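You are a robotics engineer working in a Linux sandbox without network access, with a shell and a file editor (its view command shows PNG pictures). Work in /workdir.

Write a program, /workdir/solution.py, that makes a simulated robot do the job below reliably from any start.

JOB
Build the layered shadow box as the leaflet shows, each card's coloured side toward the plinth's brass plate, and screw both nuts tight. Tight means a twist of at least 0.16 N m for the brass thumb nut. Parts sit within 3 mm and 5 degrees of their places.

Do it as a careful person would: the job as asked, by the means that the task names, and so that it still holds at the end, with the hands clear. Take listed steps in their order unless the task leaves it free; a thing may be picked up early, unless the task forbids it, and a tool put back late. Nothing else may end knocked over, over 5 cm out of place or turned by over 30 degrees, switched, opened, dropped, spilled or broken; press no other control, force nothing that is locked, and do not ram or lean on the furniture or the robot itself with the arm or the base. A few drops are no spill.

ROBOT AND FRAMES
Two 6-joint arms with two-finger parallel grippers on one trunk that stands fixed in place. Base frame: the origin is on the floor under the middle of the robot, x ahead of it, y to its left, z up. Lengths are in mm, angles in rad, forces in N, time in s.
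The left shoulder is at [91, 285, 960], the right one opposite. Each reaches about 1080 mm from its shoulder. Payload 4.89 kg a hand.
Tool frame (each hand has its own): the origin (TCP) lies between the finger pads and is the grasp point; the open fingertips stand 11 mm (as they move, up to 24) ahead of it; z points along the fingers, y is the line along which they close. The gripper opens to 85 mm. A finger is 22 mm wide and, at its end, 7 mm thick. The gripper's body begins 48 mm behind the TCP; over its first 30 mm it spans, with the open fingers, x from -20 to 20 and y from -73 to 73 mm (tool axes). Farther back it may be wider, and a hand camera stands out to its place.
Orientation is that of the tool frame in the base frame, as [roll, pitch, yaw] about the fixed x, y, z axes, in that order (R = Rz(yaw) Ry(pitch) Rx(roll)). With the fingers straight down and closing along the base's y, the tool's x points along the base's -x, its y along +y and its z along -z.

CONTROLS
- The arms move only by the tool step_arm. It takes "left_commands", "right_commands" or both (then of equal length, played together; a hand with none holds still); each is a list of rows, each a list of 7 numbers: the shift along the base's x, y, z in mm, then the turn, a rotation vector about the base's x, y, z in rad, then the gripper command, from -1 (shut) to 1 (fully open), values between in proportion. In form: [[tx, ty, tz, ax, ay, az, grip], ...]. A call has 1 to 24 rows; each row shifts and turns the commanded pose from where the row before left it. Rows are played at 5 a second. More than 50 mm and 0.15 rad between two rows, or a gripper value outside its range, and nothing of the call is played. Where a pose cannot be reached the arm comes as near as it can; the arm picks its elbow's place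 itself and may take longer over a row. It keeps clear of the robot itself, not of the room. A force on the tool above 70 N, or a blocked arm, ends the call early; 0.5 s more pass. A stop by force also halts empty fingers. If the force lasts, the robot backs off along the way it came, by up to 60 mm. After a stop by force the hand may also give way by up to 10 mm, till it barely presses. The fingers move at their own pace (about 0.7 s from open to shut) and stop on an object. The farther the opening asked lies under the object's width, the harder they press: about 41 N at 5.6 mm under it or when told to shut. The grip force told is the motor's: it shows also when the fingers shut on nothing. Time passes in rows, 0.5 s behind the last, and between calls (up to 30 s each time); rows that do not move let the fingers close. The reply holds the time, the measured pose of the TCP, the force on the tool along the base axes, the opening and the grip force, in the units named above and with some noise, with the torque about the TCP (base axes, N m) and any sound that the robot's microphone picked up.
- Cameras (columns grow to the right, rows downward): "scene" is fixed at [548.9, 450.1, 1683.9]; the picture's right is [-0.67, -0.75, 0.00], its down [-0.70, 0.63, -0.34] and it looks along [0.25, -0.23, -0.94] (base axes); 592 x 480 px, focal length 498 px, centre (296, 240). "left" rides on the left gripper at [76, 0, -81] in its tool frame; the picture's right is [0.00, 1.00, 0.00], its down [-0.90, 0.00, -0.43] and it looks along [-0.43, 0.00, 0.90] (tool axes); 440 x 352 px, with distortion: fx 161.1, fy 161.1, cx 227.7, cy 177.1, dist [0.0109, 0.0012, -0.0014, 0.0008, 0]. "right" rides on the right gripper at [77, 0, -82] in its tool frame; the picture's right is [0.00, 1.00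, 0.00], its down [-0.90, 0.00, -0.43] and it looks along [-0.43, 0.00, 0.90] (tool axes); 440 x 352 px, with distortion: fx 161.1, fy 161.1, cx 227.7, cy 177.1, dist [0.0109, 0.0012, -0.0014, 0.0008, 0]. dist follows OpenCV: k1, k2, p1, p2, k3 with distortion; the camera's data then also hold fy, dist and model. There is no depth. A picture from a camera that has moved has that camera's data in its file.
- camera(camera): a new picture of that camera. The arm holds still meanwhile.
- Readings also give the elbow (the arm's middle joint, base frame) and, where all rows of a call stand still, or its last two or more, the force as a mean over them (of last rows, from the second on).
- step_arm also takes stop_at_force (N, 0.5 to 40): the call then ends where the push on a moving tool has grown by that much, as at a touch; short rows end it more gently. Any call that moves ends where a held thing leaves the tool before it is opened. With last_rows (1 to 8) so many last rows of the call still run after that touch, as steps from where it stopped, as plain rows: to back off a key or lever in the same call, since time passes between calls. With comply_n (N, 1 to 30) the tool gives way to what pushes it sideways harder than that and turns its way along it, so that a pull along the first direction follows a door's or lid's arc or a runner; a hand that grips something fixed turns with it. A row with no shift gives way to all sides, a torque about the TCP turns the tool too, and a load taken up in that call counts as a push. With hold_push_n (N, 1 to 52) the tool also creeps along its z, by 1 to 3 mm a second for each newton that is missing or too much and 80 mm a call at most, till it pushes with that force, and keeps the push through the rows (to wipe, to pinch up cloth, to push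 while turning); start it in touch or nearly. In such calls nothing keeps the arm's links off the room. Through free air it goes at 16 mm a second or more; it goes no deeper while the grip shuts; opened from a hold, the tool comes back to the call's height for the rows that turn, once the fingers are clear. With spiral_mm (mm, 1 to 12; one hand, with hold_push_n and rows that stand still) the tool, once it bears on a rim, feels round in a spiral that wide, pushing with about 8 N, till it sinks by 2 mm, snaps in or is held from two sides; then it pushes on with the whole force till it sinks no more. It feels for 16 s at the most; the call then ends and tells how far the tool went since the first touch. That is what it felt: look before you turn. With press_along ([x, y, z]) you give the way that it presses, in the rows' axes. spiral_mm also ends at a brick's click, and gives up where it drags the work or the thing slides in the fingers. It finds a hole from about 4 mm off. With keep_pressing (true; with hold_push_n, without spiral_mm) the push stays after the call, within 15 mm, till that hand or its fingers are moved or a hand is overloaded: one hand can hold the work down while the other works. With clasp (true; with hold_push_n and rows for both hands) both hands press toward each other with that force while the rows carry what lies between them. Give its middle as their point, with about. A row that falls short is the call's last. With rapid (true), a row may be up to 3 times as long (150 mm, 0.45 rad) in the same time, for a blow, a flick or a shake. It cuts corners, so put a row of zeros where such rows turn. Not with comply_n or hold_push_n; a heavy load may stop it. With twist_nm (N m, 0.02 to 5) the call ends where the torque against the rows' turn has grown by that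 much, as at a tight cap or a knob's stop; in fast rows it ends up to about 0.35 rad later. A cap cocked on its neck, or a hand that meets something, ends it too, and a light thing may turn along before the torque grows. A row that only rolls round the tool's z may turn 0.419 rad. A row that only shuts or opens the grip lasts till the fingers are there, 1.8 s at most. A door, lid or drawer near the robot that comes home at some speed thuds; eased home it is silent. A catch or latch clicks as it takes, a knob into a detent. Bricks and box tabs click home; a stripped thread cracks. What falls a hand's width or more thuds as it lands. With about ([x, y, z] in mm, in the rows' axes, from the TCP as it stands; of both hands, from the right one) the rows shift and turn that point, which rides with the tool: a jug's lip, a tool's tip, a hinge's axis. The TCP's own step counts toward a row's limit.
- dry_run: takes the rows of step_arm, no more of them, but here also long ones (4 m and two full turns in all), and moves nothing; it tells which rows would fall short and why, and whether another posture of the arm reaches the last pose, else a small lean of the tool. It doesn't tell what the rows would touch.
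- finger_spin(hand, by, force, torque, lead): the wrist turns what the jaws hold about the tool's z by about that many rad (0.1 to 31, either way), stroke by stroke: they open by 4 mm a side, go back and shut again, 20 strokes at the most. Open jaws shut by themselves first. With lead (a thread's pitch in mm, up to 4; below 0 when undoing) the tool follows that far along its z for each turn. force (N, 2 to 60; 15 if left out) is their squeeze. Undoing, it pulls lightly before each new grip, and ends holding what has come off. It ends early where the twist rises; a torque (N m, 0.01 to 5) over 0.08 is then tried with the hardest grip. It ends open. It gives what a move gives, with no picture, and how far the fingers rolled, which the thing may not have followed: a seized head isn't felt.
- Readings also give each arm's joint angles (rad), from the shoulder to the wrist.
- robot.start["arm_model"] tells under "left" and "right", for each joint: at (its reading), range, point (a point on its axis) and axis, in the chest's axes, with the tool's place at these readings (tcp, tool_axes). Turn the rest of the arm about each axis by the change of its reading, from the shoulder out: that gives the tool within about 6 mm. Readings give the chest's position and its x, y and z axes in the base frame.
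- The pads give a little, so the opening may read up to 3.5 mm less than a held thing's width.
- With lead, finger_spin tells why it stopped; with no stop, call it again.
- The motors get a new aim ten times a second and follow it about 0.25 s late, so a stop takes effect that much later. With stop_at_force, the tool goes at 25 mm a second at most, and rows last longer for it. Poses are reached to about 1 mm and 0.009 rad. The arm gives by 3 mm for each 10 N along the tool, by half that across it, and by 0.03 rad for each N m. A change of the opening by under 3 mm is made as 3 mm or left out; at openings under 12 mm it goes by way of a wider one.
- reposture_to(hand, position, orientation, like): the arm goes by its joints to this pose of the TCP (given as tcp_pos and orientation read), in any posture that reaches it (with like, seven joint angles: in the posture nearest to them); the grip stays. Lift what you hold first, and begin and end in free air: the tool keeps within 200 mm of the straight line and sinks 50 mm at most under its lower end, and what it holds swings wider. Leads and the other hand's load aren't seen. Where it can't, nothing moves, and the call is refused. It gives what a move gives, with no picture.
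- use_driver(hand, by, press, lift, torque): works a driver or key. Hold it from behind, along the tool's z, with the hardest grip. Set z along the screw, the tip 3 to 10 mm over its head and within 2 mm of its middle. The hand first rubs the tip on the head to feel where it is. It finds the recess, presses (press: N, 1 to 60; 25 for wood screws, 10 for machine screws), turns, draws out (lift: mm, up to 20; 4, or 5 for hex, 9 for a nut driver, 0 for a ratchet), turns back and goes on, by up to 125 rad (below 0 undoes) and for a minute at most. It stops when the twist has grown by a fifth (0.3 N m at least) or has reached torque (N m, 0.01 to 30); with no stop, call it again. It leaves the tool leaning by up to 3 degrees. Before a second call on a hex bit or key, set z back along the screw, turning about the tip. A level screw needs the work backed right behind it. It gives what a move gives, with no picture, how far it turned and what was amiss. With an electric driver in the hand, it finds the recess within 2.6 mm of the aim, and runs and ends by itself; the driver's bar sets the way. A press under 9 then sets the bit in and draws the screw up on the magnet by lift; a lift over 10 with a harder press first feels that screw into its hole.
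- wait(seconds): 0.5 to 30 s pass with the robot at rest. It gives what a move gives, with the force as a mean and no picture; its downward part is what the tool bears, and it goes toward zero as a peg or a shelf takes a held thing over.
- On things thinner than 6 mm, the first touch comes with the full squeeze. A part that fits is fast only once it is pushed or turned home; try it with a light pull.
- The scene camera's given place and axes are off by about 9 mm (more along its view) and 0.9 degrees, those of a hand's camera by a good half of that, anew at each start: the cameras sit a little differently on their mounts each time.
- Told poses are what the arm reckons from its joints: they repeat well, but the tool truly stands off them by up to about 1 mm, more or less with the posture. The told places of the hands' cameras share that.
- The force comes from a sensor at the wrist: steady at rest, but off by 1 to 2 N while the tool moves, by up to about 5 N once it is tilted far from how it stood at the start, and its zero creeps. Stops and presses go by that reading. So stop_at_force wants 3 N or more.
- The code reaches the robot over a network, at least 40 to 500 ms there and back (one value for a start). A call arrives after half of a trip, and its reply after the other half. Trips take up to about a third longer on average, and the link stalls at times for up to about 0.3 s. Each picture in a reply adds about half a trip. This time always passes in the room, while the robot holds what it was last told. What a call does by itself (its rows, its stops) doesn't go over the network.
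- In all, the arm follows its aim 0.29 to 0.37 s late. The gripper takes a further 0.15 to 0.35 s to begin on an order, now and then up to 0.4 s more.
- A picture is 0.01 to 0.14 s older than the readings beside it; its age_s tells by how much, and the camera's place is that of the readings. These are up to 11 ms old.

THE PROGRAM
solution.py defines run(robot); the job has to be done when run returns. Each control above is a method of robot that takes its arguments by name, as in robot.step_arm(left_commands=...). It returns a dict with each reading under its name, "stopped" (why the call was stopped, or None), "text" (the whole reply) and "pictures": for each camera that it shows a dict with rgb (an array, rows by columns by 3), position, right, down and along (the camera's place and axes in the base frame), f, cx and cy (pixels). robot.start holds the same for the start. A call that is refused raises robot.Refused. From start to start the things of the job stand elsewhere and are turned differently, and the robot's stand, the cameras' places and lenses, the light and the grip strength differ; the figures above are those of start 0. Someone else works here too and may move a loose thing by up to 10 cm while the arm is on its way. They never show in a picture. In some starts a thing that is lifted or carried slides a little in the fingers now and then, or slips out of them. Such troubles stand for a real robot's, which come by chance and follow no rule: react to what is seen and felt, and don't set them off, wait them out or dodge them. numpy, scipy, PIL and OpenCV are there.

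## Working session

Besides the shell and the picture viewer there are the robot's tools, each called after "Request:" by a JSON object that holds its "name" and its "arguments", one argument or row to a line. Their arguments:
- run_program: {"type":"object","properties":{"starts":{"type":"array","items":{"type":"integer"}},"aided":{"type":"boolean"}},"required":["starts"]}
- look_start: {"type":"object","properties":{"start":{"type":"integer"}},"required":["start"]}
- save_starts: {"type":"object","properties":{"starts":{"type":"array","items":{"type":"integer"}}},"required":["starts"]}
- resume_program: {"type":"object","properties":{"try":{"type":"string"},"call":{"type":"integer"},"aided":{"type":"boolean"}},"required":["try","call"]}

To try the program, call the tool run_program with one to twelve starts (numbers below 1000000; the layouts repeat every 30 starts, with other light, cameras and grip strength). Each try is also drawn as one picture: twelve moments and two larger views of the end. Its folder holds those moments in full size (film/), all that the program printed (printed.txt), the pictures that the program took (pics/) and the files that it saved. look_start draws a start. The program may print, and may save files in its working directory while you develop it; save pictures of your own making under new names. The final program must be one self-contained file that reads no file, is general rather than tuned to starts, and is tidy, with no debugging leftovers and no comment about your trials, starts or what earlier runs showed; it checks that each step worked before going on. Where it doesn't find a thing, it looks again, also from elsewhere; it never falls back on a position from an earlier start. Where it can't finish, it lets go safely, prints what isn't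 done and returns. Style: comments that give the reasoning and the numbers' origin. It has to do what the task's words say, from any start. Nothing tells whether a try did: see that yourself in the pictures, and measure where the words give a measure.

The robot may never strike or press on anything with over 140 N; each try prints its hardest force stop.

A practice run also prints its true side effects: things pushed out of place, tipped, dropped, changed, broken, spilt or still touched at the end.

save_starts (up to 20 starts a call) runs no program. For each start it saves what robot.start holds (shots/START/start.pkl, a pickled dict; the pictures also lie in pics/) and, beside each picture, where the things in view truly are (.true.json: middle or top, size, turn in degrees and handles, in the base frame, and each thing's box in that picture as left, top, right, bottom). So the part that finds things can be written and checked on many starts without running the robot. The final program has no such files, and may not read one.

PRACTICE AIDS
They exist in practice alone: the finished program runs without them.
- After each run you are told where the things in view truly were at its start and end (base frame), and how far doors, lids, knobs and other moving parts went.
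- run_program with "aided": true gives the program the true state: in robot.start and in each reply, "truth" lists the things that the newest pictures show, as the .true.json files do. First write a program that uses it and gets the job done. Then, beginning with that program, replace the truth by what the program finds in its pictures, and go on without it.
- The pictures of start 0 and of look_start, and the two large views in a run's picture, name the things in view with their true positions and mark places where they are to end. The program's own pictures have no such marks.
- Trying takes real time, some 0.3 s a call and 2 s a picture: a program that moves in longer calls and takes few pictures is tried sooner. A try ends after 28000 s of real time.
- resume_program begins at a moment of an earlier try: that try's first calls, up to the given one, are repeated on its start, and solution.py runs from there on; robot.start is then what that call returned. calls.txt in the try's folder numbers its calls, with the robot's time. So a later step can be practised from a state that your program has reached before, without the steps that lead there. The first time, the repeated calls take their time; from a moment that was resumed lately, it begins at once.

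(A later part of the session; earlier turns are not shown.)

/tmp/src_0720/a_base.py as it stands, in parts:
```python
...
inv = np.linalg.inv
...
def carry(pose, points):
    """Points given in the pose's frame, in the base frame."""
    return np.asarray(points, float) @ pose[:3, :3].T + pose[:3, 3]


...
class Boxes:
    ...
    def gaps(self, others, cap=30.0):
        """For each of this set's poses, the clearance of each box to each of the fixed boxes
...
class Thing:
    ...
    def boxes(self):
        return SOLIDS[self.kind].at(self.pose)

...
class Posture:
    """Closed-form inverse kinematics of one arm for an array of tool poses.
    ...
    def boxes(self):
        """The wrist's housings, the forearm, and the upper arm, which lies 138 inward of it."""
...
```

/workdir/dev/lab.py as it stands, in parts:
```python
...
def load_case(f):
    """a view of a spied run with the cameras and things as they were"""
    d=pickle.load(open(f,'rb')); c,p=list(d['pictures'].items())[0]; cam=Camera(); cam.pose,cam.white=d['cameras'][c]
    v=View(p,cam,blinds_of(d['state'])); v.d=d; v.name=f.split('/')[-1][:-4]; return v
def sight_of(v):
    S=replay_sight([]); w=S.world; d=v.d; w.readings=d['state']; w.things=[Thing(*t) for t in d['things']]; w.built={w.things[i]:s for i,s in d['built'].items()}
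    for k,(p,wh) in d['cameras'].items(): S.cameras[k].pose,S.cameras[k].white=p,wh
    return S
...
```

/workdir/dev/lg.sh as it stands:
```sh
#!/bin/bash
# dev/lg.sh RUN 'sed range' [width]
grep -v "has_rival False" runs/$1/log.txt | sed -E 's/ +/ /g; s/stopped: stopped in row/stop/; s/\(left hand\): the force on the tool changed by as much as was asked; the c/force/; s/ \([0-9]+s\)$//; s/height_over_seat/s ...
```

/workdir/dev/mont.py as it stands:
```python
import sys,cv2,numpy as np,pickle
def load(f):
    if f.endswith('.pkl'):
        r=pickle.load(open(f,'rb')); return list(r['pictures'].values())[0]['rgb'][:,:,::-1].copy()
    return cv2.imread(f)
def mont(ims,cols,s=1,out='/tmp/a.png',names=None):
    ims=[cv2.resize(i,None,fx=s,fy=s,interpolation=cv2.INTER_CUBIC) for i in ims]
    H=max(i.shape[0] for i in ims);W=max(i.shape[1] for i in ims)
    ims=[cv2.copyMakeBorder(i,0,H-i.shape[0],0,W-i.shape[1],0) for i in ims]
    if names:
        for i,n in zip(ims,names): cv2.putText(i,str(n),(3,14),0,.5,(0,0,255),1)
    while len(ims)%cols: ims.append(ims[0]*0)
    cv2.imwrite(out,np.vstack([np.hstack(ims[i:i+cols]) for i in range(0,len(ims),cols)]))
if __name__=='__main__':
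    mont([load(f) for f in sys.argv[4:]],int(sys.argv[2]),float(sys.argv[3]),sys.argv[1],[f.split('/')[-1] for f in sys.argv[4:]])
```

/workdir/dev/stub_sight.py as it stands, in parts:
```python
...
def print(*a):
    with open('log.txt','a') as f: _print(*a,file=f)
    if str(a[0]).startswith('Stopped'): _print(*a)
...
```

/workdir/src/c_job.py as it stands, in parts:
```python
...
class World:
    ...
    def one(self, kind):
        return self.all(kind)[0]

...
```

Request:
{"name": "run_program", "arguments": {
  "starts": [181,182,184,187,188,189,193,197,198,199],
  "aided": true
}}

```text
start 181: the program ran to its end; ended at 874 s after 389 calls; force stops 0; side effects: none; picture: runs/018_start181/film.png
truly, at the start (base frame, mm): weighted plinth middle [855.0, 255.0, 820.0], turned -90.0 degrees; grooved side wall middle [719.0, 73.0, 799.0], turned 180.0 degrees; grooved side wall middle [659.0, 73.0, 799.0], turned 0.0 degrees; yellow sky card middle [790.0, 437.0, 799.0], turned -90.0 degrees; pink mountain card middle [795.0, 73.0, 799.0], turned -90.0 degrees; purple hill card middle [930.0, 437.0, 799.0], turned -90.0 degrees; blue sail card middle [930.0, 73.0, 799.0], turned -90.0 degrees; green tree card middle [860.0, 437.0, 799.0], turned -90.0 degrees; black grass card middle [720.0, 437.0, 799.0], turned -90.0 degrees; clear pane middle [862.0, 73.0, 799.0], turned -90.0 degrees; crested roof middle [694.0, 255.0, 768.0], turned -90.0 degrees; brass thumb nut middle [828.0, 525.0, 752.0], turned 175.0 degrees; brass thumb nut middle [825.0, 381.0, 756.0], turned 149.0 degrees; cream project board middle [790.0, 255.0, 754.0], turned -90.0 degrees
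truly, at the end (base frame, mm): weighted plinth middle [855.0, 255.0, 820.0], turned -90.0 degrees; grooved side wall middle [854.0, 188.0, 819.0], turned 90.0 degrees; grooved side wall middle [855.0, 322.0, 819.0], turned -91.0 degrees; yellow sky card middle [897.0, 255.0, 819.0], turned -90.0 degrees; pink mountain card middle [883.0, 255.0, 819.0], turned -90.0 degrees; purple hill card middle [869.0, 255.0, 819.0], turned -90.0 degrees; blue sail card middle [855.0, 255.0, 819.0], turned -90.0 degrees; green tree card middle [840.0, 255.0, 819.0], turned -90.0 degrees; black grass card middle [826.0, 255.0, 819.0], turned -90.0 degrees; clear pane middle [813.0, 255.0, 819.0], turned -90.0 degrees; crested roof middle [855.0, 256.0, 889.0], turned 89.0 degrees; brass thumb nut middle [828.0, 525.0, 752.0], turned 175.0 degrees; brass thumb nut middle [825.0, 381.0, 756.0], turned 149.0 degrees; cream project board middle [790.0, 255.0, 754.0], turned -90.0 degrees
Trying again, because the yellow card is not where it was.
Trying again, because the pink card is not where it was.
Trying again, because the green card is not where it was.
Trying again, because the fingers met something on their way to the nut.
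Trying again, because the fingers met something on their way to the nut.
Trying again, because the fingers met something on their way to the nut.
Trying again, because the fingers met something on their way to the nut.
Trying again, because the fingers met something on their way to the nut.
Trying again, because the fingers met something on their way to the nut.
Trying again, because the fingers met something on their way to the nut.
Trying again, because the fingers met something on their way to the nut.
Stopped, because eight attempts with the nut have failed. Not fitted: nut, nut.

start 182: the program ran to its end; ended at 958 s after 313 calls; force stops 0; side effects: none; picture: runs/018_start182/film.png
truly, at the start (base frame, mm): weighted plinth middle [855.0, 255.0, 820.0], turned -90.0 degrees; grooved side wall middle [719.0, 73.0, 799.0], turned 180.0 degrees; grooved side wall middle [659.0, 73.0, 799.0], turned 0.0 degrees; yellow sky card middle [790.0, 437.0, 799.0], turned -90.0 degrees; pink mountain card middle [795.0, 73.0, 799.0], turned -90.0 degrees; purple hill card middle [930.0, 437.0, 799.0], turned -90.0 degrees; blue sail card middle [930.0, 73.0, 799.0], turned -90.0 degrees; green tree card middle [860.0, 437.0, 799.0], turned -90.0 degrees; black grass card middle [720.0, 437.0, 799.0], turned -90.0 degrees; clear pane middle [862.0, 73.0, 799.0], turned -90.0 degrees; crested roof middle [694.0, 255.0, 768.0], turned -90.0 degrees; brass thumb nut middle [960.0, 498.0, 756.0], turned -178.0 degrees; brass thumb nut middle [643.0, 509.0, 756.0], turned 99.0 degrees
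truly, at the end (base frame, mm): weighted plinth middle [855.0, 255.0, 820.0], turned -90.0 degrees; grooved side wall middle [855.0, 188.0, 819.0], turned 90.0 degrees; grooved side wall middle [855.0, 322.0, 819.0], turned -90.0 degrees; yellow sky card middle [896.0, 256.0, 819.0], turned -90.0 degrees; pink mountain card middle [883.0, 255.0, 819.0], turned -90.0 degrees; purple hill card middle [868.0, 256.0, 819.0], turned -90.0 degrees; blue sail card middle [855.0, 255.0, 819.0], turned -90.0 degrees; green tree card middle [840.0, 255.0, 819.0], turned -90.0 degrees; black grass card middle [827.0, 256.0, 819.0], turned -90.0 degrees; clear pane middle [813.0, 255.0, 819.0], turned -90.0 degrees; crested roof middle [855.0, 256.0, 889.0], turned -90.0 degrees; brass thumb nut middle [855.0, 185.0, 885.0], turned 163.0 degrees; brass thumb nut middle [854.0, 325.0, 885.0], turned -39.0 degrees; cream project board middle [790.0, 255.0, 754.0], turned -90.0 degrees
The shadow box is built and both nuts are tight.

start 184: the program ran to its end; ended at 896 s after 300 calls; force stops 0; side effects: none; picture: runs/018_start184/film.png
truly, at the start (base frame, mm): weighted plinth middle [855.0, 255.0, 820.0], turned -90.0 degrees; grooved side wall middle [719.0, 73.0, 799.0], turned 180.0 degrees; grooved side wall middle [659.0, 73.0, 799.0], turned 0.0 degrees; yellow sky card middle [790.0, 437.0, 799.0], turned -90.0 degrees; pink mountain card middle [795.0, 73.0, 799.0], turned -90.0 degrees; purple hill card middle [930.0, 437.0, 799.0], turned -90.0 degrees; blue sail card middle [930.0, 73.0, 799.0], turned -90.0 degrees; green tree card middle [860.0, 437.0, 799.0], turned -90.0 degrees; black grass card middle [720.0, 437.0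, 799.0], turned -90.0 degrees; clear pane middle [862.0, 73.0, 799.0], turned -90.0 degrees; crested roof middle [694.0, 255.0, 768.0], turned -90.0 degrees; brass thumb nut middle [818.0, 557.0, 747.0], turned 111.0 degrees; brass thumb nut middle [601.0, 510.0, 749.0], turned 160.0 degrees; cream project board middle [790.0, 255.0, 754.0], turned -90.0 degrees
truly, at the end (base frame, mm): weighted plinth middle [855.0, 255.0, 820.0], turned -89.0 degrees; grooved side wall middle [856.0, 189.0, 819.0], turned 91.0 degrees; grooved side wall middle [854.0, 323.0, 819.0], turned -89.0 degrees; yellow sky card middle [897.0, 255.0, 819.0], turned -89.0 degrees; pink mountain card middle [883.0, 255.0, 819.0], turned -89.0 degrees; purple hill card middle [869.0, 256.0, 819.0], turned -89.0 degrees; blue sail card middle [856.0, 255.0, 819.0], turned -89.0 degrees; green tree card middle [841.0, 256.0, 819.0], turned -89.0 degrees; black grass card middle [827.0, 255.0, 819.0], turned -89.0 degrees; clear pane middle [813.0, 255.0, 819.0], turned -89.0 degrees; crested roof middle [855.0, 256.0, 889.0], turned 91.0 degrees; brass thumb nut middle [856.0, 185.0, 885.0], turned -39.0 degrees; brass thumb nut middle [854.0, 325.0, 885.0], turned -40.0 degrees; cream project board middle [790.0, 255.0, 754.0], turned -90.0 degrees
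The shadow box is built and both nuts are tight.

start 187: the program ran to its end; ended at 987 s after 314 calls; force stops 0; side effects: none; picture: runs/018_start187/film.png
truly, at the start (base frame, mm): weighted plinth middle [855.0, 255.0, 820.0], turned -90.0 degrees; grooved side wall middle [719.0, 73.0, 799.0], turned 180.0 degrees; grooved side wall middle [659.0, 73.0, 799.0], turned 0.0 degrees; yellow sky card middle [790.0, 437.0, 799.0], turned -90.0 degrees; pink mountain card middle [795.0, 73.0, 799.0], turned -90.0 degrees; purple hill card middle [930.0, 437.0, 799.0], turned -90.0 degrees; blue sail card middle [930.0, 73.0, 799.0], turned -90.0 degrees; green tree card middle [860.0, 437.0, 799.0], turned -90.0 degrees; black grass card middle [720.0, 437.0, 799.0], turned -90.0 degrees; clear pane middle [862.0, 73.0, 799.0], turned -90.0 degrees; crested roof middle [694.0, 255.0, 768.0], turned -90.0 degrees; brass thumb nut middle [647.0, 523.0, 747.0], turned 152.0 degrees; brass thumb nut middle [894.0, 442.0, 756.0], turned 12.0 degrees; cream project board middle [790.0, 255.0, 754.0], turned -90.0 degrees
truly, at the end (base frame, mm): weighted plinth middle [855.0, 255.0, 820.0], turned -90.0 degrees; grooved side wall middle [854.0, 189.0, 819.0], turned 90.0 degrees; grooved side wall middle [855.0, 323.0, 819.0], turned -90.0 degrees; yellow sky card middle [896.0, 255.0, 819.0], turned -90.0 degrees; pink mountain card middle [882.0, 256.0, 819.0], turned -90.0 degrees; purple hill card middle [868.0, 256.0, 819.0], turned -90.0 degrees; blue sail card middle [855.0, 256.0, 819.0], turned -90.0 degrees; green tree card middle [841.0, 256.0, 819.0], turned -90.0 degrees; black grass card middle [826.0, 256.0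, 819.0], turned -90.0 degrees; clear pane middle [813.0, 255.0, 819.0], turned -90.0 degrees; crested roof middle [856.0, 256.0, 889.0], turned 90.0 degrees; brass thumb nut middle [855.0, 325.0, 885.0], turned 137.0 degrees; brass thumb nut middle [855.0, 185.0, 885.0], turned -15.0 degrees; cream project board middle [790.0, 255.0, 754.0], turned -90.0 degrees
The shadow box is built and both nuts are tight.

start 188: the program ran to its end; ended at 937 s after 309 calls; force stops 0; side effects: none; picture: runs/018_start188/film.png
truly, at the start (base frame, mm): weighted plinth middle [855.0, 305.0, 820.0], turned -90.0 degrees; grooved side wall middle [719.0, 123.0, 799.0], turned 180.0 degrees; grooved side wall middle [659.0, 123.0, 799.0], turned 0.0 degrees; yellow sky card middle [790.0, 487.0, 799.0], turned -90.0 degrees; pink mountain card middle [795.0, 123.0, 799.0], turned -90.0 degrees; purple hill card middle [930.0, 487.0, 799.0], turned -90.0 degrees; blue sail card middle [930.0, 123.0, 799.0], turned -90.0 degrees; green tree card middle [860.0, 487.0, 799.0], turned -90.0 degrees; black grass card middle [720.0, 487.0, 799.0], turned -90.0 degrees; clear pane middle [862.0, 123.0, 799.0], turned -90.0 degrees; crested roof middle [694.0, 305.0, 768.0], turned -90.0 degrees; brass thumb nut middle [753.0, 538.0, 756.0], turned 154.0 degrees; brass thumb nut middle [601.0, 396.0, 750.0], turned 165.0 degrees
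truly, at the end (base frame, mm): weighted plinth middle [855.0, 305.0, 820.0], turned -89.0 degrees; grooved side wall middle [855.0, 238.0, 819.0], turned 91.0 degrees; grooved side wall middle [854.0, 372.0, 819.0], turned -89.0 degrees; yellow sky card middle [896.0, 306.0, 819.0], turned -89.0 degrees; pink mountain card middle [883.0, 305.0, 819.0], turned -89.0 degrees; purple hill card middle [869.0, 305.0, 819.0], turned -89.0 degrees; blue sail card middle [855.0, 305.0, 819.0], turned -89.0 degrees; green tree card middle [840.0, 305.0, 819.0], turned -89.0 degrees; black grass card middle [826.0, 305.0, 819.0], turned -89.0 degrees; clear pane middle [813.0, 304.0, 819.0], turned -89.0 degrees; crested roof middle [855.0, 306.0, 889.0], turned 91.0 degrees; brass thumb nut middle [856.0, 235.0, 885.0], turned -29.0 degrees; brass thumb nut middle [854.0, 375.0, 885.0], turned -38.0 degrees; cream project board middle [790.0, 305.0, 754.0], turned -90.0 degrees
The shadow box is built and both nuts are tight.

start 189: the program ran to its end; ended at 1050 s after 354 calls; force stops 0; side effects: none; picture: runs/018_start189/film.png
truly, at the start (base frame, mm): weighted plinth middle [905.0, 305.0, 820.0], turned -90.0 degrees; grooved side wall middle [769.0, 123.0, 799.0], turned 180.0 degrees; grooved side wall middle [709.0, 123.0, 799.0], turned 0.0 degrees; yellow sky card middle [840.0, 487.0, 799.0], turned -90.0 degrees; pink mountain card middle [845.0, 123.0, 799.0], turned -90.0 degrees; purple hill card middle [980.0, 487.0, 799.0], turned -90.0 degrees; blue sail card middle [980.0, 123.0, 799.0], turned -90.0 degrees; green tree card middle [910.0, 487.0, 799.0], turned -90.0 degrees; black grass card middle [770.0,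 487.0, 799.0], turned -90.0 degrees; clear pane middle [912.0, 123.0, 799.0], turned -90.0 degrees; crested roof middle [744.0, 305.0, 768.0], turned -90.0 degrees; brass thumb nut middle [948.0, 514.0, 756.0], turned 10.0 degrees; brass thumb nut middle [727.0, 516.0, 756.0], turned 81.0 degrees
truly, at the end (base frame, mm): weighted plinth middle [878.0, 306.0, 820.0], turned -87.0 degrees; grooved side wall middle [881.0, 239.0, 819.0], turned 93.0 degrees; grooved side wall middle [875.0, 373.0, 819.0], turned -88.0 degrees; yellow sky card middle [919.0, 308.0, 819.0], turned -87.0 degrees; pink mountain card middle [906.0, 308.0, 819.0], turned -87.0 degrees; purple hill card middle [891.0, 307.0, 819.0], turned -87.0 degrees; blue sail card middle [877.0, 306.0, 819.0], turned -87.0 degrees; green tree card middle [863.0, 306.0, 819.0], turned -88.0 degrees; black grass card middle [850.0, 305.0, 819.0], turned -87.0 degrees; clear pane middle [836.0, 304.0, 819.0], turned -88.0 degrees; crested roof middle [878.0, 306.0, 889.0], turned 93.0 degrees; brass thumb nut middle [881.0, 236.0, 885.0], turned -9.0 degrees; brass thumb nut middle [875.0, 376.0, 885.0], turned 63.0 degrees; cream project board middle [840.0, 305.0, 754.0], turned -90.0 degrees
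The shadow box is built and both nuts are tight.

start 193: the program ran to its end; ended at 1018 s after 319 calls; force stops 0; side effects: none; picture: runs/018_start193/film.png
truly, at the start (base frame, mm): weighted plinth middle [838.0, 320.0, 820.0], turned 86.0 degrees; grooved side wall middle [719.0, 123.0, 799.0], turned 180.0 degrees; grooved side wall middle [659.0, 123.0, 799.0], turned 0.0 degrees; yellow sky card middle [790.0, 487.0, 799.0], turned -90.0 degrees; pink mountain card middle [795.0, 123.0, 799.0], turned -90.0 degrees; purple hill card middle [930.0, 487.0, 799.0], turned -90.0 degrees; blue sail card middle [930.0, 123.0, 799.0], turned -90.0 degrees; green tree card middle [860.0, 487.0, 799.0], turned -90.0 degrees; black grass card middle [720.0, 487.0, 799.0], turned -90.0 degrees; clear pane middle [862.0, 123.0, 799.0], turned -90.0 degrees; crested roof middle [694.0, 305.0, 768.0], turned -90.0 degrees; brass thumb nut middle [624.0, 534.0, 756.0], turned -155.0 degrees; brass thumb nut middle [687.0, 549.0, 756.0], turned 141.0 degrees; red hole punch knob middle [820.0, -490.0, 848.0], slid to -0.0 (shut 0.0, open 12.0); cream project board middle [790.0, 305.0, 754.0], turned -90.0 degrees
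truly, at the end (base frame, mm): weighted plinth middle [837.0, 320.0, 820.0], turned 87.0 degrees; grooved side wall middle [834.0, 253.0, 819.0], turned 87.0 degrees; grooved side wall middle [841.0, 387.0, 819.0], turned -93.0 degrees; yellow sky card middle [796.0, 322.0, 819.0], turned 87.0 degrees; pink mountain card middle [809.0, 321.0, 819.0], turned 87.0 degrees; purple hill card middle [824.0, 320.0, 819.0], turned 87.0 degrees; blue sail card middle [838.0, 319.0, 819.0], turned 87.0 degrees; green tree card middle [852.0, 319.0, 819.0], turned 87.0 degrees; black grass card middle [866.0, 318.0, 819.0], turned 87.0 degrees; clear pane middle [880.0, 318.0, 819.0], turned 87.0 degrees; crested roof middle [838.0, 321.0, 889.0], turned -93.0 degrees; brass thumb nut middle [834.0, 250.0, 885.0], turned 26.0 degrees; brass thumb nut middle [841.0, 390.0, 885.0], turned 106.0 degrees; cream project board middle [790.0, 305.0, 754.0], turned -90.0 degrees
truly, parts that move: red hole punch knob slides from 0 (shut) to 12 (open) mm: -0 at the start, -0 to -0 on the way, -0 at the end
The shadow box is built and both nuts are tight.

start 197: the program ran to its end; ended at 986 s after 311 calls; force stops 0; side effects: none; picture: runs/018_start197/film.png
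truly, at the start (base frame, mm): weighted plinth middle [853.0, 259.0, 820.0], turned -90.0 degrees; grooved side wall middle [717.0, 77.0, 799.0], turned -180.0 degrees; grooved side wall middle [657.0, 77.0, 799.0], turned 0.0 degrees; yellow sky card middle [788.0, 441.0, 799.0], turned -90.0 degrees; pink mountain card middle [793.0, 77.0, 799.0], turned -90.0 degrees; purple hill card middle [928.0, 442.0, 799.0], turned -90.0 degrees; blue sail card middle [928.0, 78.0, 799.0], turned -90.0 degrees; green tree card middle [858.0, 441.0, 799.0], turned -90.0 degrees; black grass card middle [718.0, 441.0, 799.0], turned -90.0 degrees; clear pane middle [860.0, 77.0, 799.0], turned -90.0 degrees; crested roof middle [685.0, 214.0, 768.0], turned -176.0 degrees; brass thumb nut middle [947.0, 553.0, 747.0], turned 22.0 degrees; brass thumb nut middle [613.0, 318.0, 756.0], turned 60.0 degrees; cream project board middle [788.0, 259.0, 754.0], turned -90.0 degrees
truly, at the end (base frame, mm): weighted plinth middle [851.0, 262.0, 820.0], turned -91.0 degrees; grooved side wall middle [850.0, 195.0, 819.0], turned 89.0 degrees; grooved side wall middle [852.0, 329.0, 819.0], turned -91.0 degrees; yellow sky card middle [893.0, 262.0, 819.0], turned -91.0 degrees; pink mountain card middle [879.0, 262.0, 819.0], turned -91.0 degrees; purple hill card middle [865.0, 262.0, 819.0], turned -91.0 degrees; blue sail card middle [852.0, 262.0, 819.0], turned -91.0 degrees; green tree card middle [837.0, 262.0, 819.0], turned -91.0 degrees; black grass card middle [823.0, 262.0, 819.0], turned -91.0 degrees; clear pane middle [809.0, 262.0, 819.0], turned -91.0 degrees; crested roof middle [851.0, 263.0, 889.0], turned -90.0 degrees; brass thumb nut middle [851.0, 192.0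, 885.0], turned -3.0 degrees; brass thumb nut middle [852.0, 332.0, 885.0], turned 34.0 degrees; cream project board middle [788.0, 259.0, 754.0], turned -90.0 degrees
Trying again, because the wall slipped out of the fingers.
Trying again, because the wall slipped out of the fingers.
The shadow box is built and both nuts are tight.

start 198: the program ran to its end; ended at 985 s after 360 calls; force stops 0; side effects: none; picture: runs/018_start198/film.png
truly, at the start (base frame, mm): weighted plinth middle [870.0, 242.0, 820.0], turned -176.0 degrees; grooved side wall middle [719.0, 73.0, 799.0], turned 180.0 degrees; grooved side wall middle [659.0, 73.0, 799.0], turned 0.0 degrees; yellow sky card middle [790.0, 437.0, 799.0], turned -90.0 degrees; pink mountain card middle [795.0, 73.0, 799.0], turned -90.0 degrees; purple hill card middle [930.0, 437.0, 799.0], turned -90.0 degrees; blue sail card middle [930.0, 73.0, 799.0], turned -90.0 degrees; green tree card middle [860.0, 437.0, 799.0], turned -90.0 degrees; black grass card middle [720.0, 437.0, 799.0], turned -90.0 degrees; clear pane middle [862.0, 73.0, 799.0], turned -90.0 degrees; crested roof middle [694.0, 255.0, 768.0], turned -90.0 degrees; brass thumb nut middle [626.0, 524.0, 752.0], turned 1.0 degrees; brass thumb nut middle [678.0, 480.0, 756.0], turned -142.0 degrees
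truly, at the end (base frame, mm): weighted plinth middle [866.0, 254.0, 820.0], turned -92.0 degrees; grooved side wall middle [869.0, 321.0, 819.0], turned -92.0 degrees; grooved side wall middle [864.0, 187.0, 819.0], turned 88.0 degrees; yellow sky card middle [909.0, 253.0, 819.0], turned -92.0 degrees; pink mountain card middle [895.0, 254.0, 819.0], turned -92.0 degrees; purple hill card middle [881.0, 254.0, 819.0], turned -92.0 degrees; blue sail card middle [867.0, 255.0, 819.0], turned -92.0 degrees; green tree card middle [853.0, 255.0, 819.0], turned -92.0 degrees; black grass card middle [839.0, 256.0, 819.0], turned -92.0 degrees; clear pane middle [825.0, 256.0, 819.0], turned -92.0 degrees; crested roof middle [867.0, 254.0, 889.0], turned 88.0 degrees; brass thumb nut middle [869.0, 324.0, 885.0], turned -29.0 degrees; brass thumb nut middle [864.0, 184.0, 885.0], turned -157.0 degrees; cream project board middle [790.0, 255.0, 754.0], turned -90.0 degrees
Trying again, because the left arm fell short of its goal.
The shadow box is built and both nuts are tight.

start 199: the program ran to its end; ended at 948 s after 285 calls; force stops 0; side effects: none; picture: runs/018_start199/film.png
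truly, at the start (base frame, mm): weighted plinth middle [855.0, 355.0, 820.0], turned -90.0 degrees; grooved side wall middle [719.0, 173.0, 799.0], turned 180.0 degrees; grooved side wall middle [659.0, 173.0, 799.0], turned 0.0 degrees; yellow sky card middle [790.0, 537.0, 799.0], turned -90.0 degrees; pink mountain card middle [795.0, 173.0, 799.0], turned -90.0 degrees; purple hill card middle [930.0, 537.0, 799.0], turned -90.0 degrees; blue sail card middle [930.0, 173.0, 799.0], turned -90.0 degrees; green tree card middle [860.0, 537.0, 799.0], turned -90.0 degrees; black grass card middle [720.0, 537.0, 799.0], turned -90.0 degrees; clear pane middle [862.0, 173.0, 799.0], turned -90.0 degrees; crested roof middle [694.0, 355.0, 768.0], turned -90.0 degrees; brass thumb nut middle [682.0, 505.0, 756.0], turned 76.0 degrees; brass thumb nut middle [602.0, 549.0, 751.0], turned -105.0 degrees; cream project board middle [790.0, 355.0, 754.0], turned -90.0 degrees
truly, at the end (base frame, mm): weighted plinth middle [852.0, 353.0, 820.0], turned -86.0 degrees; grooved side wall middle [857.0, 287.0, 819.0], turned 94.0 degrees; grooved side wall middle [848.0, 420.0, 819.0], turned -86.0 degrees; yellow sky card middle [894.0, 356.0, 819.0], turned -86.0 degrees; pink mountain card middle [880.0, 355.0, 819.0], turned -86.0 degrees; purple hill card middle [866.0, 355.0, 819.0], turned -86.0 degrees; blue sail card middle [852.0, 353.0, 819.0], turned -86.0 degrees; green tree card middle [839.0, 353.0, 819.0], turned -86.0 degrees; black grass card middle [825.0, 351.0, 819.0], turned -86.0 degrees; clear pane middle [810.0, 351.0, 819.0], turned -86.0 degrees; crested roof middle [853.0, 354.0, 889.0], turned -86.0 degrees; brass thumb nut middle [847.0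, 423.0, 885.0], turned 30.0 degrees; brass thumb nut middle [857.0, 283.0, 885.0], turned 50.0 degrees; cream project board middle [790.0, 355.0, 754.0], turned -90.0 degrees; red hole punch knob middle [820.0, -440.0, 848.0], slid to -0.0 (shut 0.0, open 12.0)
truly, parts that move: red hole punch knob slides from 0 (shut) to 12 (open) mm: -0 at the start, -0 to -0 on the way, -0 at the end
The shadow box is built and both nuts are tight.
```

```bash
cd /workdir && cp -r src /tmp/src_018 && cp solution.py /tmp/solution_018.py && dev/lg.sh 018_start181 '1,200p' 170 | awk 'NR<=12 || /PRINT|nut|False|stop /' | head -70
```

```text
t=26 #5 calibrate sup 0.69
t=26 #5 match True plinth [854.5 255.8 819.5] yaw 90.1 tilt 0.0 | err [-0.5 0.8 -0.5] yaw -90.0 tilt 0 sup 0.51
t=26 #5 match True roof [693. 255.6 768. ] yaw 90.1 tilt 0.0 | err [-1. 0.6 0. ] yaw -90.0 tilt 0 sup 0.55
t=26 #5 match True roof [693. 255.6 768. ] yaw 90.1 tilt 0.0 | err [-1. 0.6 0. ] yaw -90.0 tilt 0 sup 0.55
t=26 #5 match True plinth [854.5 255.8 819.5] yaw 90.1 tilt 0.0 | err [-0.5 0.8 -0.5] yaw -90.0 tilt 0 sup 0.51
t=26 #5 match True wall [718.4 72.9 799.5] yaw -179.9 tilt 0.0 | err [-0.6 -0.1 0.5] yaw 180.0 tilt 0 sup 0.53
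t=26 #5 match True wall [658.2 73.2 799.5] yaw 0.2 tilt 0.0 | err [-0.8 0.2 0.5] yaw 0.0 tilt 0 sup 0.53
t=26 #5 match True nut [823.9 382.3 756.5] yaw -0.2 tilt 0.0 | err [-1.1 1.3 0.5] yaw 149.0 tilt 0 sup 0.82
t=64 #7 match True nut [824.3 381.5 756.5] yaw -0.1 tilt 0.0 | err [-0.7 0.5 0.5] yaw 149.0 tilt 0 sup 0.94
t=64 #7 match True nut [826.9 525.7 752.1] yaw -96.2 tilt 69.4 | err [-1.1 0.7 0.1] yaw 175.0 tilt 90 sup 0.79
t=81 #9 match True nut [828.4 524. 752.2] yaw -74.4 tilt 91.7 | err [ 0.4 -1. 0.2] yaw 175.0 tilt 90 sup 0.88
t=97 #10 confirm True wall [658.8 73.5 799.5] yaw 0.1 tilt 0.0 | err [-0.2 0.5 0.5] yaw 0.0 tilt 0 sup 0.81
 t=117.5 stop 9 force tcp [855.3 322.8 970.6]
t=182 #17 confirm False yellow card [789. 437.7 799. ] yaw -89.8 tilt 0.0 | err [-1. 0.7 0. ] yaw -90.0 tilt 0 sup 0.28
PRINT Trying again, because the yellow card is not where it was.
t=234 #25 confirm False pink card [795.1 73.4 799. ] yaw -89.8 tilt 0.0 | err [0.1 0.4 0. ] yaw -90.0 tilt 0 sup 0.30
PRINT Trying again, because the pink card is not where it was.
t=364 #43 confirm False green card [859.1 437.6 799. ] yaw -89.8 tilt 0.0 | err [-0.9 0.6 0. ] yaw -90.0 tilt 0 sup 0.24
PRINT Trying again, because the green card is not where it was.
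 t=455.7 stop 23 (left hand): the force on the tool changed by as much as was asked; the tcp [827.1 256.5 893. ]
 t=540.9 stop 17 (left hand): the force on the tool changed by as much as was asked; the tcp [856. 256.4 928.4]
 t=552.0 stop 3 (left hand): it sank and bears again, or is held from two sides; the comm tcp [852.9 256.7 909.6]
t=567 #66 confirm True nut [824.9 381.5 756.5] yaw -0.8 tilt 0.0 | err [-0.1 0.5 0.5] yaw 149.0 tilt 0 sup 0.95
 t=574.5 stop 5 force tcp [824.8 382.6 793.8]
t=574 #66 stage_nut raised nut [824.9 381.5 756.5] yaw -0.8 tilt 0.0 | err [-0.1 0.5 0.5] yaw 149.0 tilt 0 sup 0.00
PRINT Trying again, because the fingers met something on their way to the nut.
t=595 #68 find_again nut [824.4 382.2 756.5] yaw 1.5 tilt 0.0 | err [-0.6 1.2 0.5] yaw 149.0 tilt 0 sup 0.92
t=609 #69 confirm True nut [824.8 381.7 756.5] yaw 0.5 tilt 0.0 | err [-0.2 0.7 0.5] yaw 149.0 tilt 0 sup 0.94
 t=615.8 stop 5 force tcp [822.2 386.1 796.2]
t=616 #69 stage_nut raised nut [824.8 381.7 756.5] yaw 0.5 tilt 0.0 | err [-0.2 0.7 0.5] yaw 149.0 tilt 0 sup 0.00
PRINT Trying again, because the fingers met something on their way to the nut.
t=636 #71 find_again nut [824.9 382. 756.5] yaw 0.3 tilt 0.0 | err [-0.1 1. 0.5] yaw 149.0 tilt 0 sup 0.92
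t=650 #72 confirm True nut [824.9 382. 756.5] yaw 0.3 tilt 0.0 | err [-0.1 1. 0.5] yaw 149.0 tilt 0 sup 0.96
 t=657.6 stop 6 force tcp [826.9 380.8 792.7]
t=658 #72 stage_nut raised nut [824.9 382. 756.5] yaw 0.3 tilt 0.0 | err [-0.1 1. 0.5] yaw 149.0 tilt 0 sup 0.00
PRINT Trying again, because the fingers met something on their way to the nut.
t=678 #74 find_again nut [824.7 381.9 756.5] yaw 0.4 tilt 0.0 | err [-0.3 0.9 0.5] yaw 149.0 tilt 0 sup 0.93
t=691 #75 confirm True nut [824.7 381.7 756.5] yaw -0.0 tilt 0.0 | err [-0.3 0.7 0.5] yaw 149.0 tilt 0 sup 0.94
 t=698.6 stop 6 force tcp [825.4 380.8 791.8]
t=699 #75 stage_nut raised nut [824.7 381.7 756.5] yaw -0.0 tilt 0.0 | err [-0.3 0.7 0.5] yaw 149.0 tilt 0 sup 0.00
PRINT Trying again, because the fingers met something on their way to the nut.
t=719 #77 find_again nut [824.7 382. 756.5] yaw 0.0 tilt 0.0 | err [-0.3 1. 0.5] yaw 149.0 tilt 0 sup 0.93
t=733 #78 confirm True nut [824.8 381.7 756.5] yaw -0.9 tilt 0.0 | err [-0.2 0.7 0.5] yaw 149.0 tilt 0 sup 0.95
 t=739.9 stop 6 force tcp [824.2 381.1 792.4]
t=740 #78 stage_nut raised nut [824.8 381.7 756.5] yaw -0.9 tilt 0.0 | err [-0.2 0.7 0.5] yaw 149.0 tilt 0 sup 0.00
PRINT Trying again, because the fingers met something on their way to the nut.
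t=760 #80 find_again nut [824.8 381.8 756.5] yaw -0.6 tilt 0.0 | err [-0.2 0.8 0.5] yaw 149.0 tilt 0 sup 0.93
t=774 #81 confirm True nut [824.8 381.5 756.5] yaw -2.2 tilt 0.0 | err [-0.2 0.5 0.5] yaw 149.0 tilt 0 sup 0.95
 t=781.1 stop 5 force tcp [822.8 386.3 795.3]
t=781 #81 stage_nut raised nut [824.8 381.5 756.5] yaw -2.2 tilt 0.0 | err [-0.2 0.5 0.5] yaw 149.0 tilt 0 sup 0.00
PRINT Trying again, because the fingers met something on their way to the nut.
t=803 #83 find_again nut [824.4 381.8 756.5] yaw 0.0 tilt 0.0 | err [-0.6 0.8 0.5] yaw 149.0 tilt 0 sup 0.91
t=818 #84 confirm True nut [824.6 382. 756.5] yaw 0.4 tilt 0.0 | err [-0.4 1. 0.5] yaw 149.0 tilt 0 sup 0.94
 t=824.9 stop 6 force tcp [824.9 382.7 793.1]
t=825 #84 stage_nut raised nut [824.6 382. 756.5] yaw 0.4 tilt 0.0 | err [-0.4 1. 0.5] yaw 149.0 tilt 0 sup 0.00
PRINT Trying again, because the fingers met something on their way to the nut.
t=846 #86 find_again nut [824.6 381.9 756.5] yaw -0.2 tilt 0.0 | err [-0.4 0.9 0.5] yaw 149.0 tilt 0 sup 0.91
t=861 #87 confirm True nut [824.6 382.1 756.5] yaw -0.2 tilt 0.0 | err [-0.4 1.1 0.5] yaw 149.0 tilt 0 sup 0.97
 t=868.4 stop 6 force tcp [826.3 381.3 792.5]
t=868 #87 stage_nut raised nut [824.6 382.1 756.5] yaw -0.2 tilt 0.0 | err [-0.4 1.1 0.5] yaw 149.0 tilt 0 sup 0.00
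PRINT Trying again, because the fingers met something on their way to the nut.
PRINT Stopped, because eight attempts with the nut have failed. Not fitted: nut, nut.
```

```bash
cd /workdir && for r in 197 198; do echo == $r; dev/lg.sh 018_start$r '1,200p' 150 | grep -B3 -A5 PRINT | head -36; done; cat /tmp/v.py; cat /tmp/m.py
```

```text
== 197
t=76 #9 match True nut [946.9 552.8 747.5] yaw -0.0 tilt 0.0 | err [-0.1 -0.2 0.5] yaw 22.0 tilt 0 sup 0.90
t=84 #10 confirm True wall [657. 76.6 799.5] yaw 0.2 tilt 0.0 | err [-0. -0.4 0.5] yaw 0.0 tilt 0 sup 0.63
 t=97.5 stop 5 (left hand): the held thing left the tool; the commanded pose is now the tcp [656.9 76.8 884.3]
PRINT Trying again, because the wall slipped out of the fingers.
t=108 #12 find_again wall [656.8 75.8 799.5] yaw 0.4 tilt 0.0 | err [-0.2 -1.2 0.5] yaw 0.0 tilt 0 sup 0.62
t=111 #13 confirm True wall [656.7 75.9 799.5] yaw 0.4 tilt 0.0 | err [-0.3 -1.1 0.5] yaw 0.0 tilt 0 sup 0.65
t=127 #14 check_load True wall [853.2 326.6 951.3] yaw -90.0 tilt 0.3 | err [-0.8 -0.4 1.3] yaw -90.0 tilt 0 sup 0.56
 t=134.9 stop 10 (left hand): the held thing left the tool; the commanded pose is now the tcp [853.1 326.3 963.7]
t=135 #14 thread raised wall [852.9 326. 912.5] yaw -89.9 tilt 0.4 | err [ -1.1 -1. -37.5] yaw -90.0 tilt 0 sup 0.00
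PRINT Trying again, because the wall slipped out of the fingers.
t=139 #15 seat -0.4 wall [852.7 326.1 819.5] yaw -90.0 tilt 0.0 | err [-0.3 0.1 0.5] yaw -90.0 tilt 0 sup 0.67
 t=146.6 stop 23 (left hand): the force on the tool changed by as much as was asked; the tcp [874.6 329. 894.2]
t=148 #15 press_home True wall [852.7 326.1 819.5] yaw -90.0 tilt 0.0 | err [-0.3 0.1 0.5] yaw -90.0 tilt 0 sup 0.00
t=154 #16 confirm True wall [717.2 76.7 799.5] yaw -179.9 tilt 0.0 | err [ 0.2 -0.3 0.5] yaw -180.0 tilt 0 sup 0.73
t=172 #17 check_load True wall [852.2 191.7 957.2] yaw 89.9 tilt 0.2 | err [-0.8 -0.3 1.2] yaw 90.0 tilt 0 sup 0.60
--
 t=813.8 stop 16 (left hand): the force on the tool changed by as much as was asked; the tcp [849.6 191.8 911.4]
t=814 #68 thread nut [851.2 191.3 890.4] yaw -0.1 tilt 0.3 | err [ -0.8 -0.7 -15.6] yaw 24.0 tilt 0 sup 0.00
t=979 #68 spin ('o the torque asked for', 6.0) sup 0.00
PRINT The shadow box is built and both nuts are tight.
== 198
t=752 #69 find_again nut [674.6 254.5 761. ] yaw 99.6 tilt 89.4 | err [1.6 0.5 0. ] yaw 90.0 tilt 90 sup 0.81
t=752 #69 stage_nut nut [674.6 254.5 761. ] yaw 99.6 tilt 89.4 | err [1.6 0.5 0. ] yaw 90.0 tilt 90 sup 0.00
t=757 #69 stage_nut raised nut [674.6 254.5 761. ] yaw 99.6 tilt 89.4 | err [1.6 0.5 0. ] yaw 90.0 tilt 90 sup 0.00
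PRINT Trying again, because the left arm fell short of its goal.
t=766 #71 find_again nut [675.2 254.4 761.2] yaw -0.0 tilt 91.5 | err [2.2 0.4 0.2] yaw 90.0 tilt 90 sup 0.91
t=772 #72 confirm True nut [675.2 254.4 761.2] yaw -0.0 tilt 91.5 | err [2.2 0.4 0.2] yaw 90.0 tilt 90 sup 0.00
 t=788.1 stop 9 force tcp [676.5 245.8 777. ]
t=796 #74 find_again nut [673.2 253.5 756.5] yaw 0.7 tilt 0.0 | err [ 1.2 -0.5 0.5] yaw -6.0 tilt 0 sup 0.90
t=796 #74 stage_nut nut [673.2 253.5 756.5] yaw 0.7 tilt 0.0 | err [ 1.2 -0.5 0.5] yaw -6.0 tilt 0 sup 0.00
--
t=812 #76 check_load True nut [872.8 324.3 905.5] yaw -0.3 tilt 0.2 | err [ 1.8 -0.7 -0.5] yaw -10.0 tilt 1 sup 0.85
t=822 #76 thread nut [870.9 323.5 890.9] yaw 0.2 tilt 0.2 | err [ -0.1 -1.5 -15.1] yaw -10.0 tilt 1 sup 0.00
t=979 #76 spin ('o the torque asked for', 6.0) sup 0.00
PRINT The shadow box is built and both nuts are tight.
exec(open('/workdir/dev/lab.py').read())
ims=[]; sc=float(sys.argv[1])
for a in sys.argv[2:]:
  run,ns=a.split(':')
  for n in ns.split(','):
    f=glob.glob(f'/workdir/runs/{run}/{int(n):03d}_*.pkl')[0]; v=load_case(f); S=sight_of(v); w=S.world
    show=[w.things[v.d['load']]] if v.d['load'] is not None else [t for t in w.things if t.kind in('plinth','wall','roof','card')]
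    ims.append(draw(v,show,sc,[t for t in w.things if t not in show]))
while len(ims)%2: ims.append(0*ims[0])
cv2.imwrite('/tmp/v.png',np.vstack([np.hstack(ims[i:i+2]) for i in range(0,len(ims),2)]))
import sys,glob,pickle,cv2,numpy as np
ims=[]
for a in sys.argv[2:]:
    run,n=a.split(':')
    for k in n.split(','):
        f=glob.glob(f'/workdir/runs/{run}/{int(k):03d}_*.pkl')[0]; d=pickle.load(open(f,'rb')); im=list(d['pictures'].values())[0]['rgb'][...,::-1].copy()
        cv2.putText(im,f'{run[-3:]}:{k}',(4,14),0,.5,(0,255,255),1); ims.append(im)
c=int(sys.argv[1])
while len(ims)%c: ims.append(0*ims[0])
cv2.imwrite('/tmp/v.png',np.vstack([np.hstack(ims[i:i+c]) for i in range(0,len(ims),c)]))
```

```bash
cd /workdir && cat dev/lab.py; ls runs/018_start181 | grep -v pkl; sed -n '240,262p' runs/018_start181/calls.txt | cut -c1-200; python /tmp/m.py 2 018_start181:66,69
```

```text
"""offline lab: loads the sources and saved pictures with truth"""
import sys,glob,pickle,time,os,numpy as np,cv2
sys.path.insert(0,'/workdir/dev')
from mont import mont
np.set_printoptions(precision=2,suppress=True,linewidth=200)
for _f in ('a_base','b_vision','b_sight','c_job'): exec(compile(open(f'/workdir/src/{_f}.py').read(),_f,'exec'))
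if not hasattr(Thing,'outline'): Thing.outline=property(lambda s:OUTLINES[s.name])
NAMES={'yellow':'yellow card','pink':'pink card','purple':'purple card','blue':'blue card','green':'green card','black':'black card','pane':'clear pane'}
HH={'plinth':141,'wall':101,'card':100,'roof':38,'nut':15}
def t_kind(t):
    n=t['name']
    for k in ('plinth','wall','roof','nut'):
        if k in n: return k,k
    for k in NAMES:
        if k in n: return 'card',NAMES[k]
    return None,None
def t_pose(t):
    k,_=t_kind(t); h=HH[k]; R=turn(Z,t['yaw']); c=np.array(t['centre'],float)
    if k=='nut' and t['tilt']>3: R=turn(X,-t['tilt']) if t['tilt']>80 and c[1]>515 else turn(Y,-t['tilt'])
    P=shift(c)@R@shift(0,0,-h/2)
    for z in (749,740,769,870,878):
        if t['tilt']<=3 and abs(P[2,3]-z)<1.1: P[2,3]=z
    return P
def tool_pose(st,h):
    P=shift(st[h+'_tcp_pos']); P[:3,:3]=Rotation.from_euler('xyz',st[h+'_orientation']).as_matrix(); return P
def blinds_of(st):
    return Boxes.join([gripper_boxes(st[h+'_opening']).at(tool_pose(st,h)) for h in('left','right')])
def load_view(f,cams):
    d=pickle.load(open(f,'rb')); c,p=list(d['pictures'].items())[0]
    v=View(p,cams.setdefault(c,Camera()),blinds_of(d['state'])); v.d=d; v.name=f.split('/')[-1][:-4]; return v
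RUNS=sorted(glob.glob("/workdir/runs/01[01]_start*"))
def true_things(views):
    T={}
    for v in views:
        for t in v.d['truth']:
            k,n=t_kind(t)
            if k and not any(x.name==n and norm(x.place-t_pose(t)[:3,3])<8 for x in T.values()): T[len(T)]=Thing(n,k,t_pose(t))
    T=list(T.values()); y=[t for t in T if 'yellow' in t.name][0]; B=shift(y.place[0],y.place[1]-182,749)
    T+=[Thing('board','board',B)]+[Thing('holder','holder',B@shift(x,yy,0)@turn(Z,-90)) for x,yy in((-70,182),(0,182),(70,182),(140,182),(5,-182),(72,-182),(140,-182))]
    return T+[Thing('table','table',B@shift(0,0,-9)),Thing('leaflet','leaflet',B@shift(188.5,0,-9)@turn(Y,-60))]
def draw(v,things,s=3,others=(),reach=2):
    im=cv2.resize((v.light**(1/2.2)*255).astype(np.uint8)[...,::-1],None,fx=s,fy=s,interpolation=cv2.INTER_CUBIC).copy()
    for t in things:
        e=v.edges(OUTLINES[t.name],t.pose[None],Boxes.join([o.boxes for o in (*things,*others) if o is not t])); seen=e.seen
        if not len(seen): continue
        o,c=v.offsets(e,reach)
        for p,oo,cc in zip(v.project(seen),o,c):
            cv2.circle(im,tuple(np.round(((p+.5)*s-.5)*4).astype(int).tolist()),4,(0,255,0) if abs(oo)<.6 and cc>.1 else (0,0,255),-1,cv2.LINE_AA,2)
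    return im
def twist_of(P): return np.r_[P[:3,3],Rotation.from_matrix(P[:3,:3]).as_rotvec(degrees=True)]
class Replay:
    """stands in for the robot: hands out the saved pictures in order"""
    def __init__(s,files): s.files=list(files); s.start=None
    def camera(s,camera):
        d=pickle.load(open(s.files.pop(0),'rb')); s.world.readings=d['state']; s.d=d; return d
def replay_sight(files):
    rb=Replay(files); w=World(rb); rb.world=w; S=Sight(w); w.left.travel=lambda *a:None; return S
def err(x,T,up=None):
    c=[t for t in T if t.name==x.name]
    if not c: return None
    up=up or (0,0,{'card':100,'nut':10}.get(x.kind,0)); t=min(c,key=lambda t:norm(t.place-x.place))
    sp=between(t.pose,x.pose)[1]
    if x.kind=='nut': sp=np.degrees(np.cross(t.pose[:3,2],x.pose[:3,2]))+(t.pose[:3,2]@x.pose[:3,2]<0)*180
    elif x.kind in('roof','holder') or 'pane' in x.name: sp=min((between(t.pose,x.pose@h)[1] for h in HALF_TURNS[::3]),key=norm)
    return np.r_[carry(x.pose,up)-carry(t.pose,up),sp]
def load_case(f):
    """a view of a spied run with the cameras and things as they were"""
    d=pickle.load(open(f,'rb')); c,p=list(d['pictures'].items())[0]; cam=Camera(); cam.pose,cam.white=d['cameras'][c]
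    v=View(p,cam,blinds_of(d['state'])); v.d=d; v.name=f.split('/')[-1][:-4]; return v
def sight_of(v):
    S=replay_sight([]); w=S.world; d=v.d; w.readings=d['state']; w.things=[Thing(*t) for t in d['things']]; w.built={w.things[i]:s for i,s in d['built'].items()}
    for k,(p,wh) in d['cameras'].items(): S.cameras[k].pose,S.cameras[k].white=p,wh
    return S
def truth_things(v): return [Thing(t_kind(t)[1],t_kind(t)[0],t_pose(t)) for t in v.d['truth'] if t_kind(t)[0]]
def crop(v,point,half=24,s=5):
    p=v.project(carry(inv(v.pose),point)); M=np.array([[s,0,s*(half-p[0])],[0,s,s*(half-p[1])]],float)
    return (cv2.warpAffine(v.light,M,(2*half*s,2*half*s),flags=cv2.INTER_CUBIC).clip(0,1)**(1/2.2)*255).astype(np.uint8)[...,::-1].copy()
calls.txt
film
film.png
log.txt
pics
printed.txt
solution.py
240 489.0 s camera
241 489.4 s camera
242 494.8 s step_arm
243 505.2 s step_arm
244 506.7 s step_arm
245 506.9 s camera
246 508.6 s step_arm
247 509.8 s step_arm
248 511.0 s step_arm
249 512.2 s step_arm
250 515.3 s step_arm
251 516.7 s step_arm
252 518.3 s step_arm
253 525.4 s step_arm
254 526.8 s step_arm
255 531.6 s step_arm
256 531.9 s camera
257 532.2 s camera
258 534.3 s step_arm
259 535.5 s step_arm
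260 536.8 s step_arm
261 540.9 s step_arm
262 552.0 s step_arm
```

View /tmp/v.png

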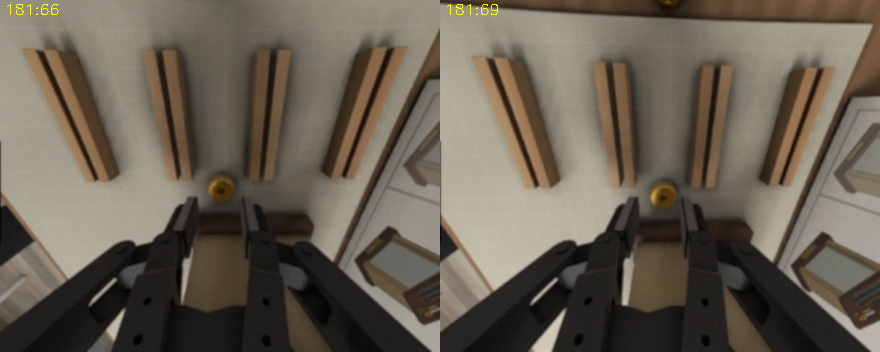

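```bash
cd /workdir && cat > /tmp/a.py <<'EOF'
exec(open('/workdir/dev/lab.py').read())
stops={66:(824.8,382.6,793.8),69:(822.2,386.1,796.2),72:(826.9,380.8,792.7),75:(825.4,380.8,791.8),78:(824.2,381.1,792.4),81:(822.8,386.3,795.3),84:(824.9,382.7,793.1),87:(826.3,381.3,792.5)}
for n,p in stops.items():
    v=load_case(glob.glob(f'runs/018_start181/{n:03d}_*.pkl')[0]); S=sight_of(v); w=S.world
    P=w.left.pose; p0=P[:3,3].copy(); P[:3,3]=p
    b=w.left.boxes(P[None],32.)
    res=[]
    for t in w.things:
        if t.kind=='nut': continue
        g=b.gaps(t.boxes)[0]; k=np.unravel_index(g.argmin(),g.shape); res.append((round(g.min(),1),t.name,int(k[0])))
    r=w.one('roof'); edge=carry(inv(P),[(825,343.5,878),(825,343.5,870),(855,328,890)])
    print(n,'from',p0,'z',P[:3,2],sorted(res)[:3],edge.round(0).tolist(), 'wrist',Posture(1,P[None]).wrist[0], w.readings['left_joint angles'])
EOF
python /tmp/a.py
```

```text
66 from [824.2 382.8 809.8] z [ 0.02 -0.03 -1.  ] [(np.float64(2.1), 'roof', 8), (np.float64(6.9), 'holder', 0), (np.float64(7.7), 'holder', 3)] [[-42.0, 2.0, -83.0], [-42.0, 2.0, -75.0], [-58.0, 32.0, -94.0]] wrist [ 704.04  502.61 1034.36] [-0.138, 0.82, 0.0, 1.283, 2.117, 1.536, -1.714]
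69 from [820.3 387.1 808.5] z [ 0.06  0.02 -1.  ] [(np.float64(1.3), 'roof', 8), (np.float64(8.9), 'holder', 0), (np.float64(11.6), 'holder', 3)] [[-41.0, 7.0, -82.0], [-42.0, 6.0, -74.0], [-57.0, 37.0, -93.0]] wrist [ 693.41  495.49 1032.13] [-0.131, 0.801, 0.0, 1.337, 2.197, 1.578, -1.682]
72 from [827.5 382.8 810.2] z [-0.06 -0.07 -1.  ] [(np.float64(2.3), 'roof', 8), (np.float64(5.2), 'holder', 3), (np.float64(7.4), 'holder', 0)] [[-43.0, -6.0, -82.0], [-43.0, -5.0, -74.0], [-59.0, 24.0, -95.0]] wrist [ 724.3   509.03 1040.55] [-0.147, 0.86, 0.0, 1.183, 1.976, 1.51, -1.744]
75 from [827.4 382.  808.4] z [-0.03 -0.07 -1.  ] [(np.float64(3.3), 'roof', 8), (np.float64(4.3), 'holder', 3), (np.float64(5.5), 'holder', 0)] [[-44.0, -2.0, -83.0], [-43.0, -2.0, -75.0], [-60.0, 28.0, -95.0]] wrist [ 714.1   509.84 1036.67] [-0.148, 0.846, 0.0, 1.225, 2.035, 1.499, -1.733]
78 from [823.7 381.1 807.6] z [ 0.01 -0.07 -1.  ] [(np.float64(3.6), 'roof', 8), (np.float64(5.2), 'holder', 0), (np.float64(5.9), 'holder', 3)] [[-44.0, 2.0, -83.0], [-43.0, 2.0, -75.0], [-60.0, 32.0, -93.0]] wrist [ 703.14  509.28 1033.45] [-0.148, 0.824, 0.0, 1.283, 2.11, 1.497, -1.716]
81 from [822.5 386.2 809.5] z [ 0.05 -0.   -1.  ] [(np.float64(1.9), 'roof', 8), (np.float64(7.9), 'holder', 0), (np.float64(10.5), 'holder', 3)] [[-43.0, 4.0, -82.0], [-43.0, 4.0, -74.0], [-60.0, 34.0, -93.0]] wrist [ 694.05  498.84 1031.75] [-0.134, 0.806, 0.0, 1.325, 2.182, 1.562, -1.656]
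84 from [825.1 383.4 811.3] z [ 0.   -0.03 -1.  ] [(np.float64(1.4), 'roof', 8), (np.float64(6.5), 'holder', 0), (np.float64(6.7), 'holder', 3)] [[-42.0, -1.0, -83.0], [-42.0, -1.0, -75.0], [-59.0, 29.0, -95.0]] wrist [ 707.22  503.12 1034.98] [-0.14, 0.826, 0.0, 1.265, 2.091, 1.536, -1.681]
87 from [826.7 381.8 808.5] z [-0.05 -0.06 -1.  ] [(np.float64(2.5), 'roof', 8), (np.float64(4.7), 'holder', 3), (np.float64(7.1), 'holder', 0)] [[-43.0, -5.0, -83.0], [-42.0, -5.0, -75.0], [-59.0, 24.0, -96.0]] wrist [ 721.47  506.72 1039.47] [-0.141, 0.855, 0.0, 1.201, 2.0, 1.52, -1.721]
```

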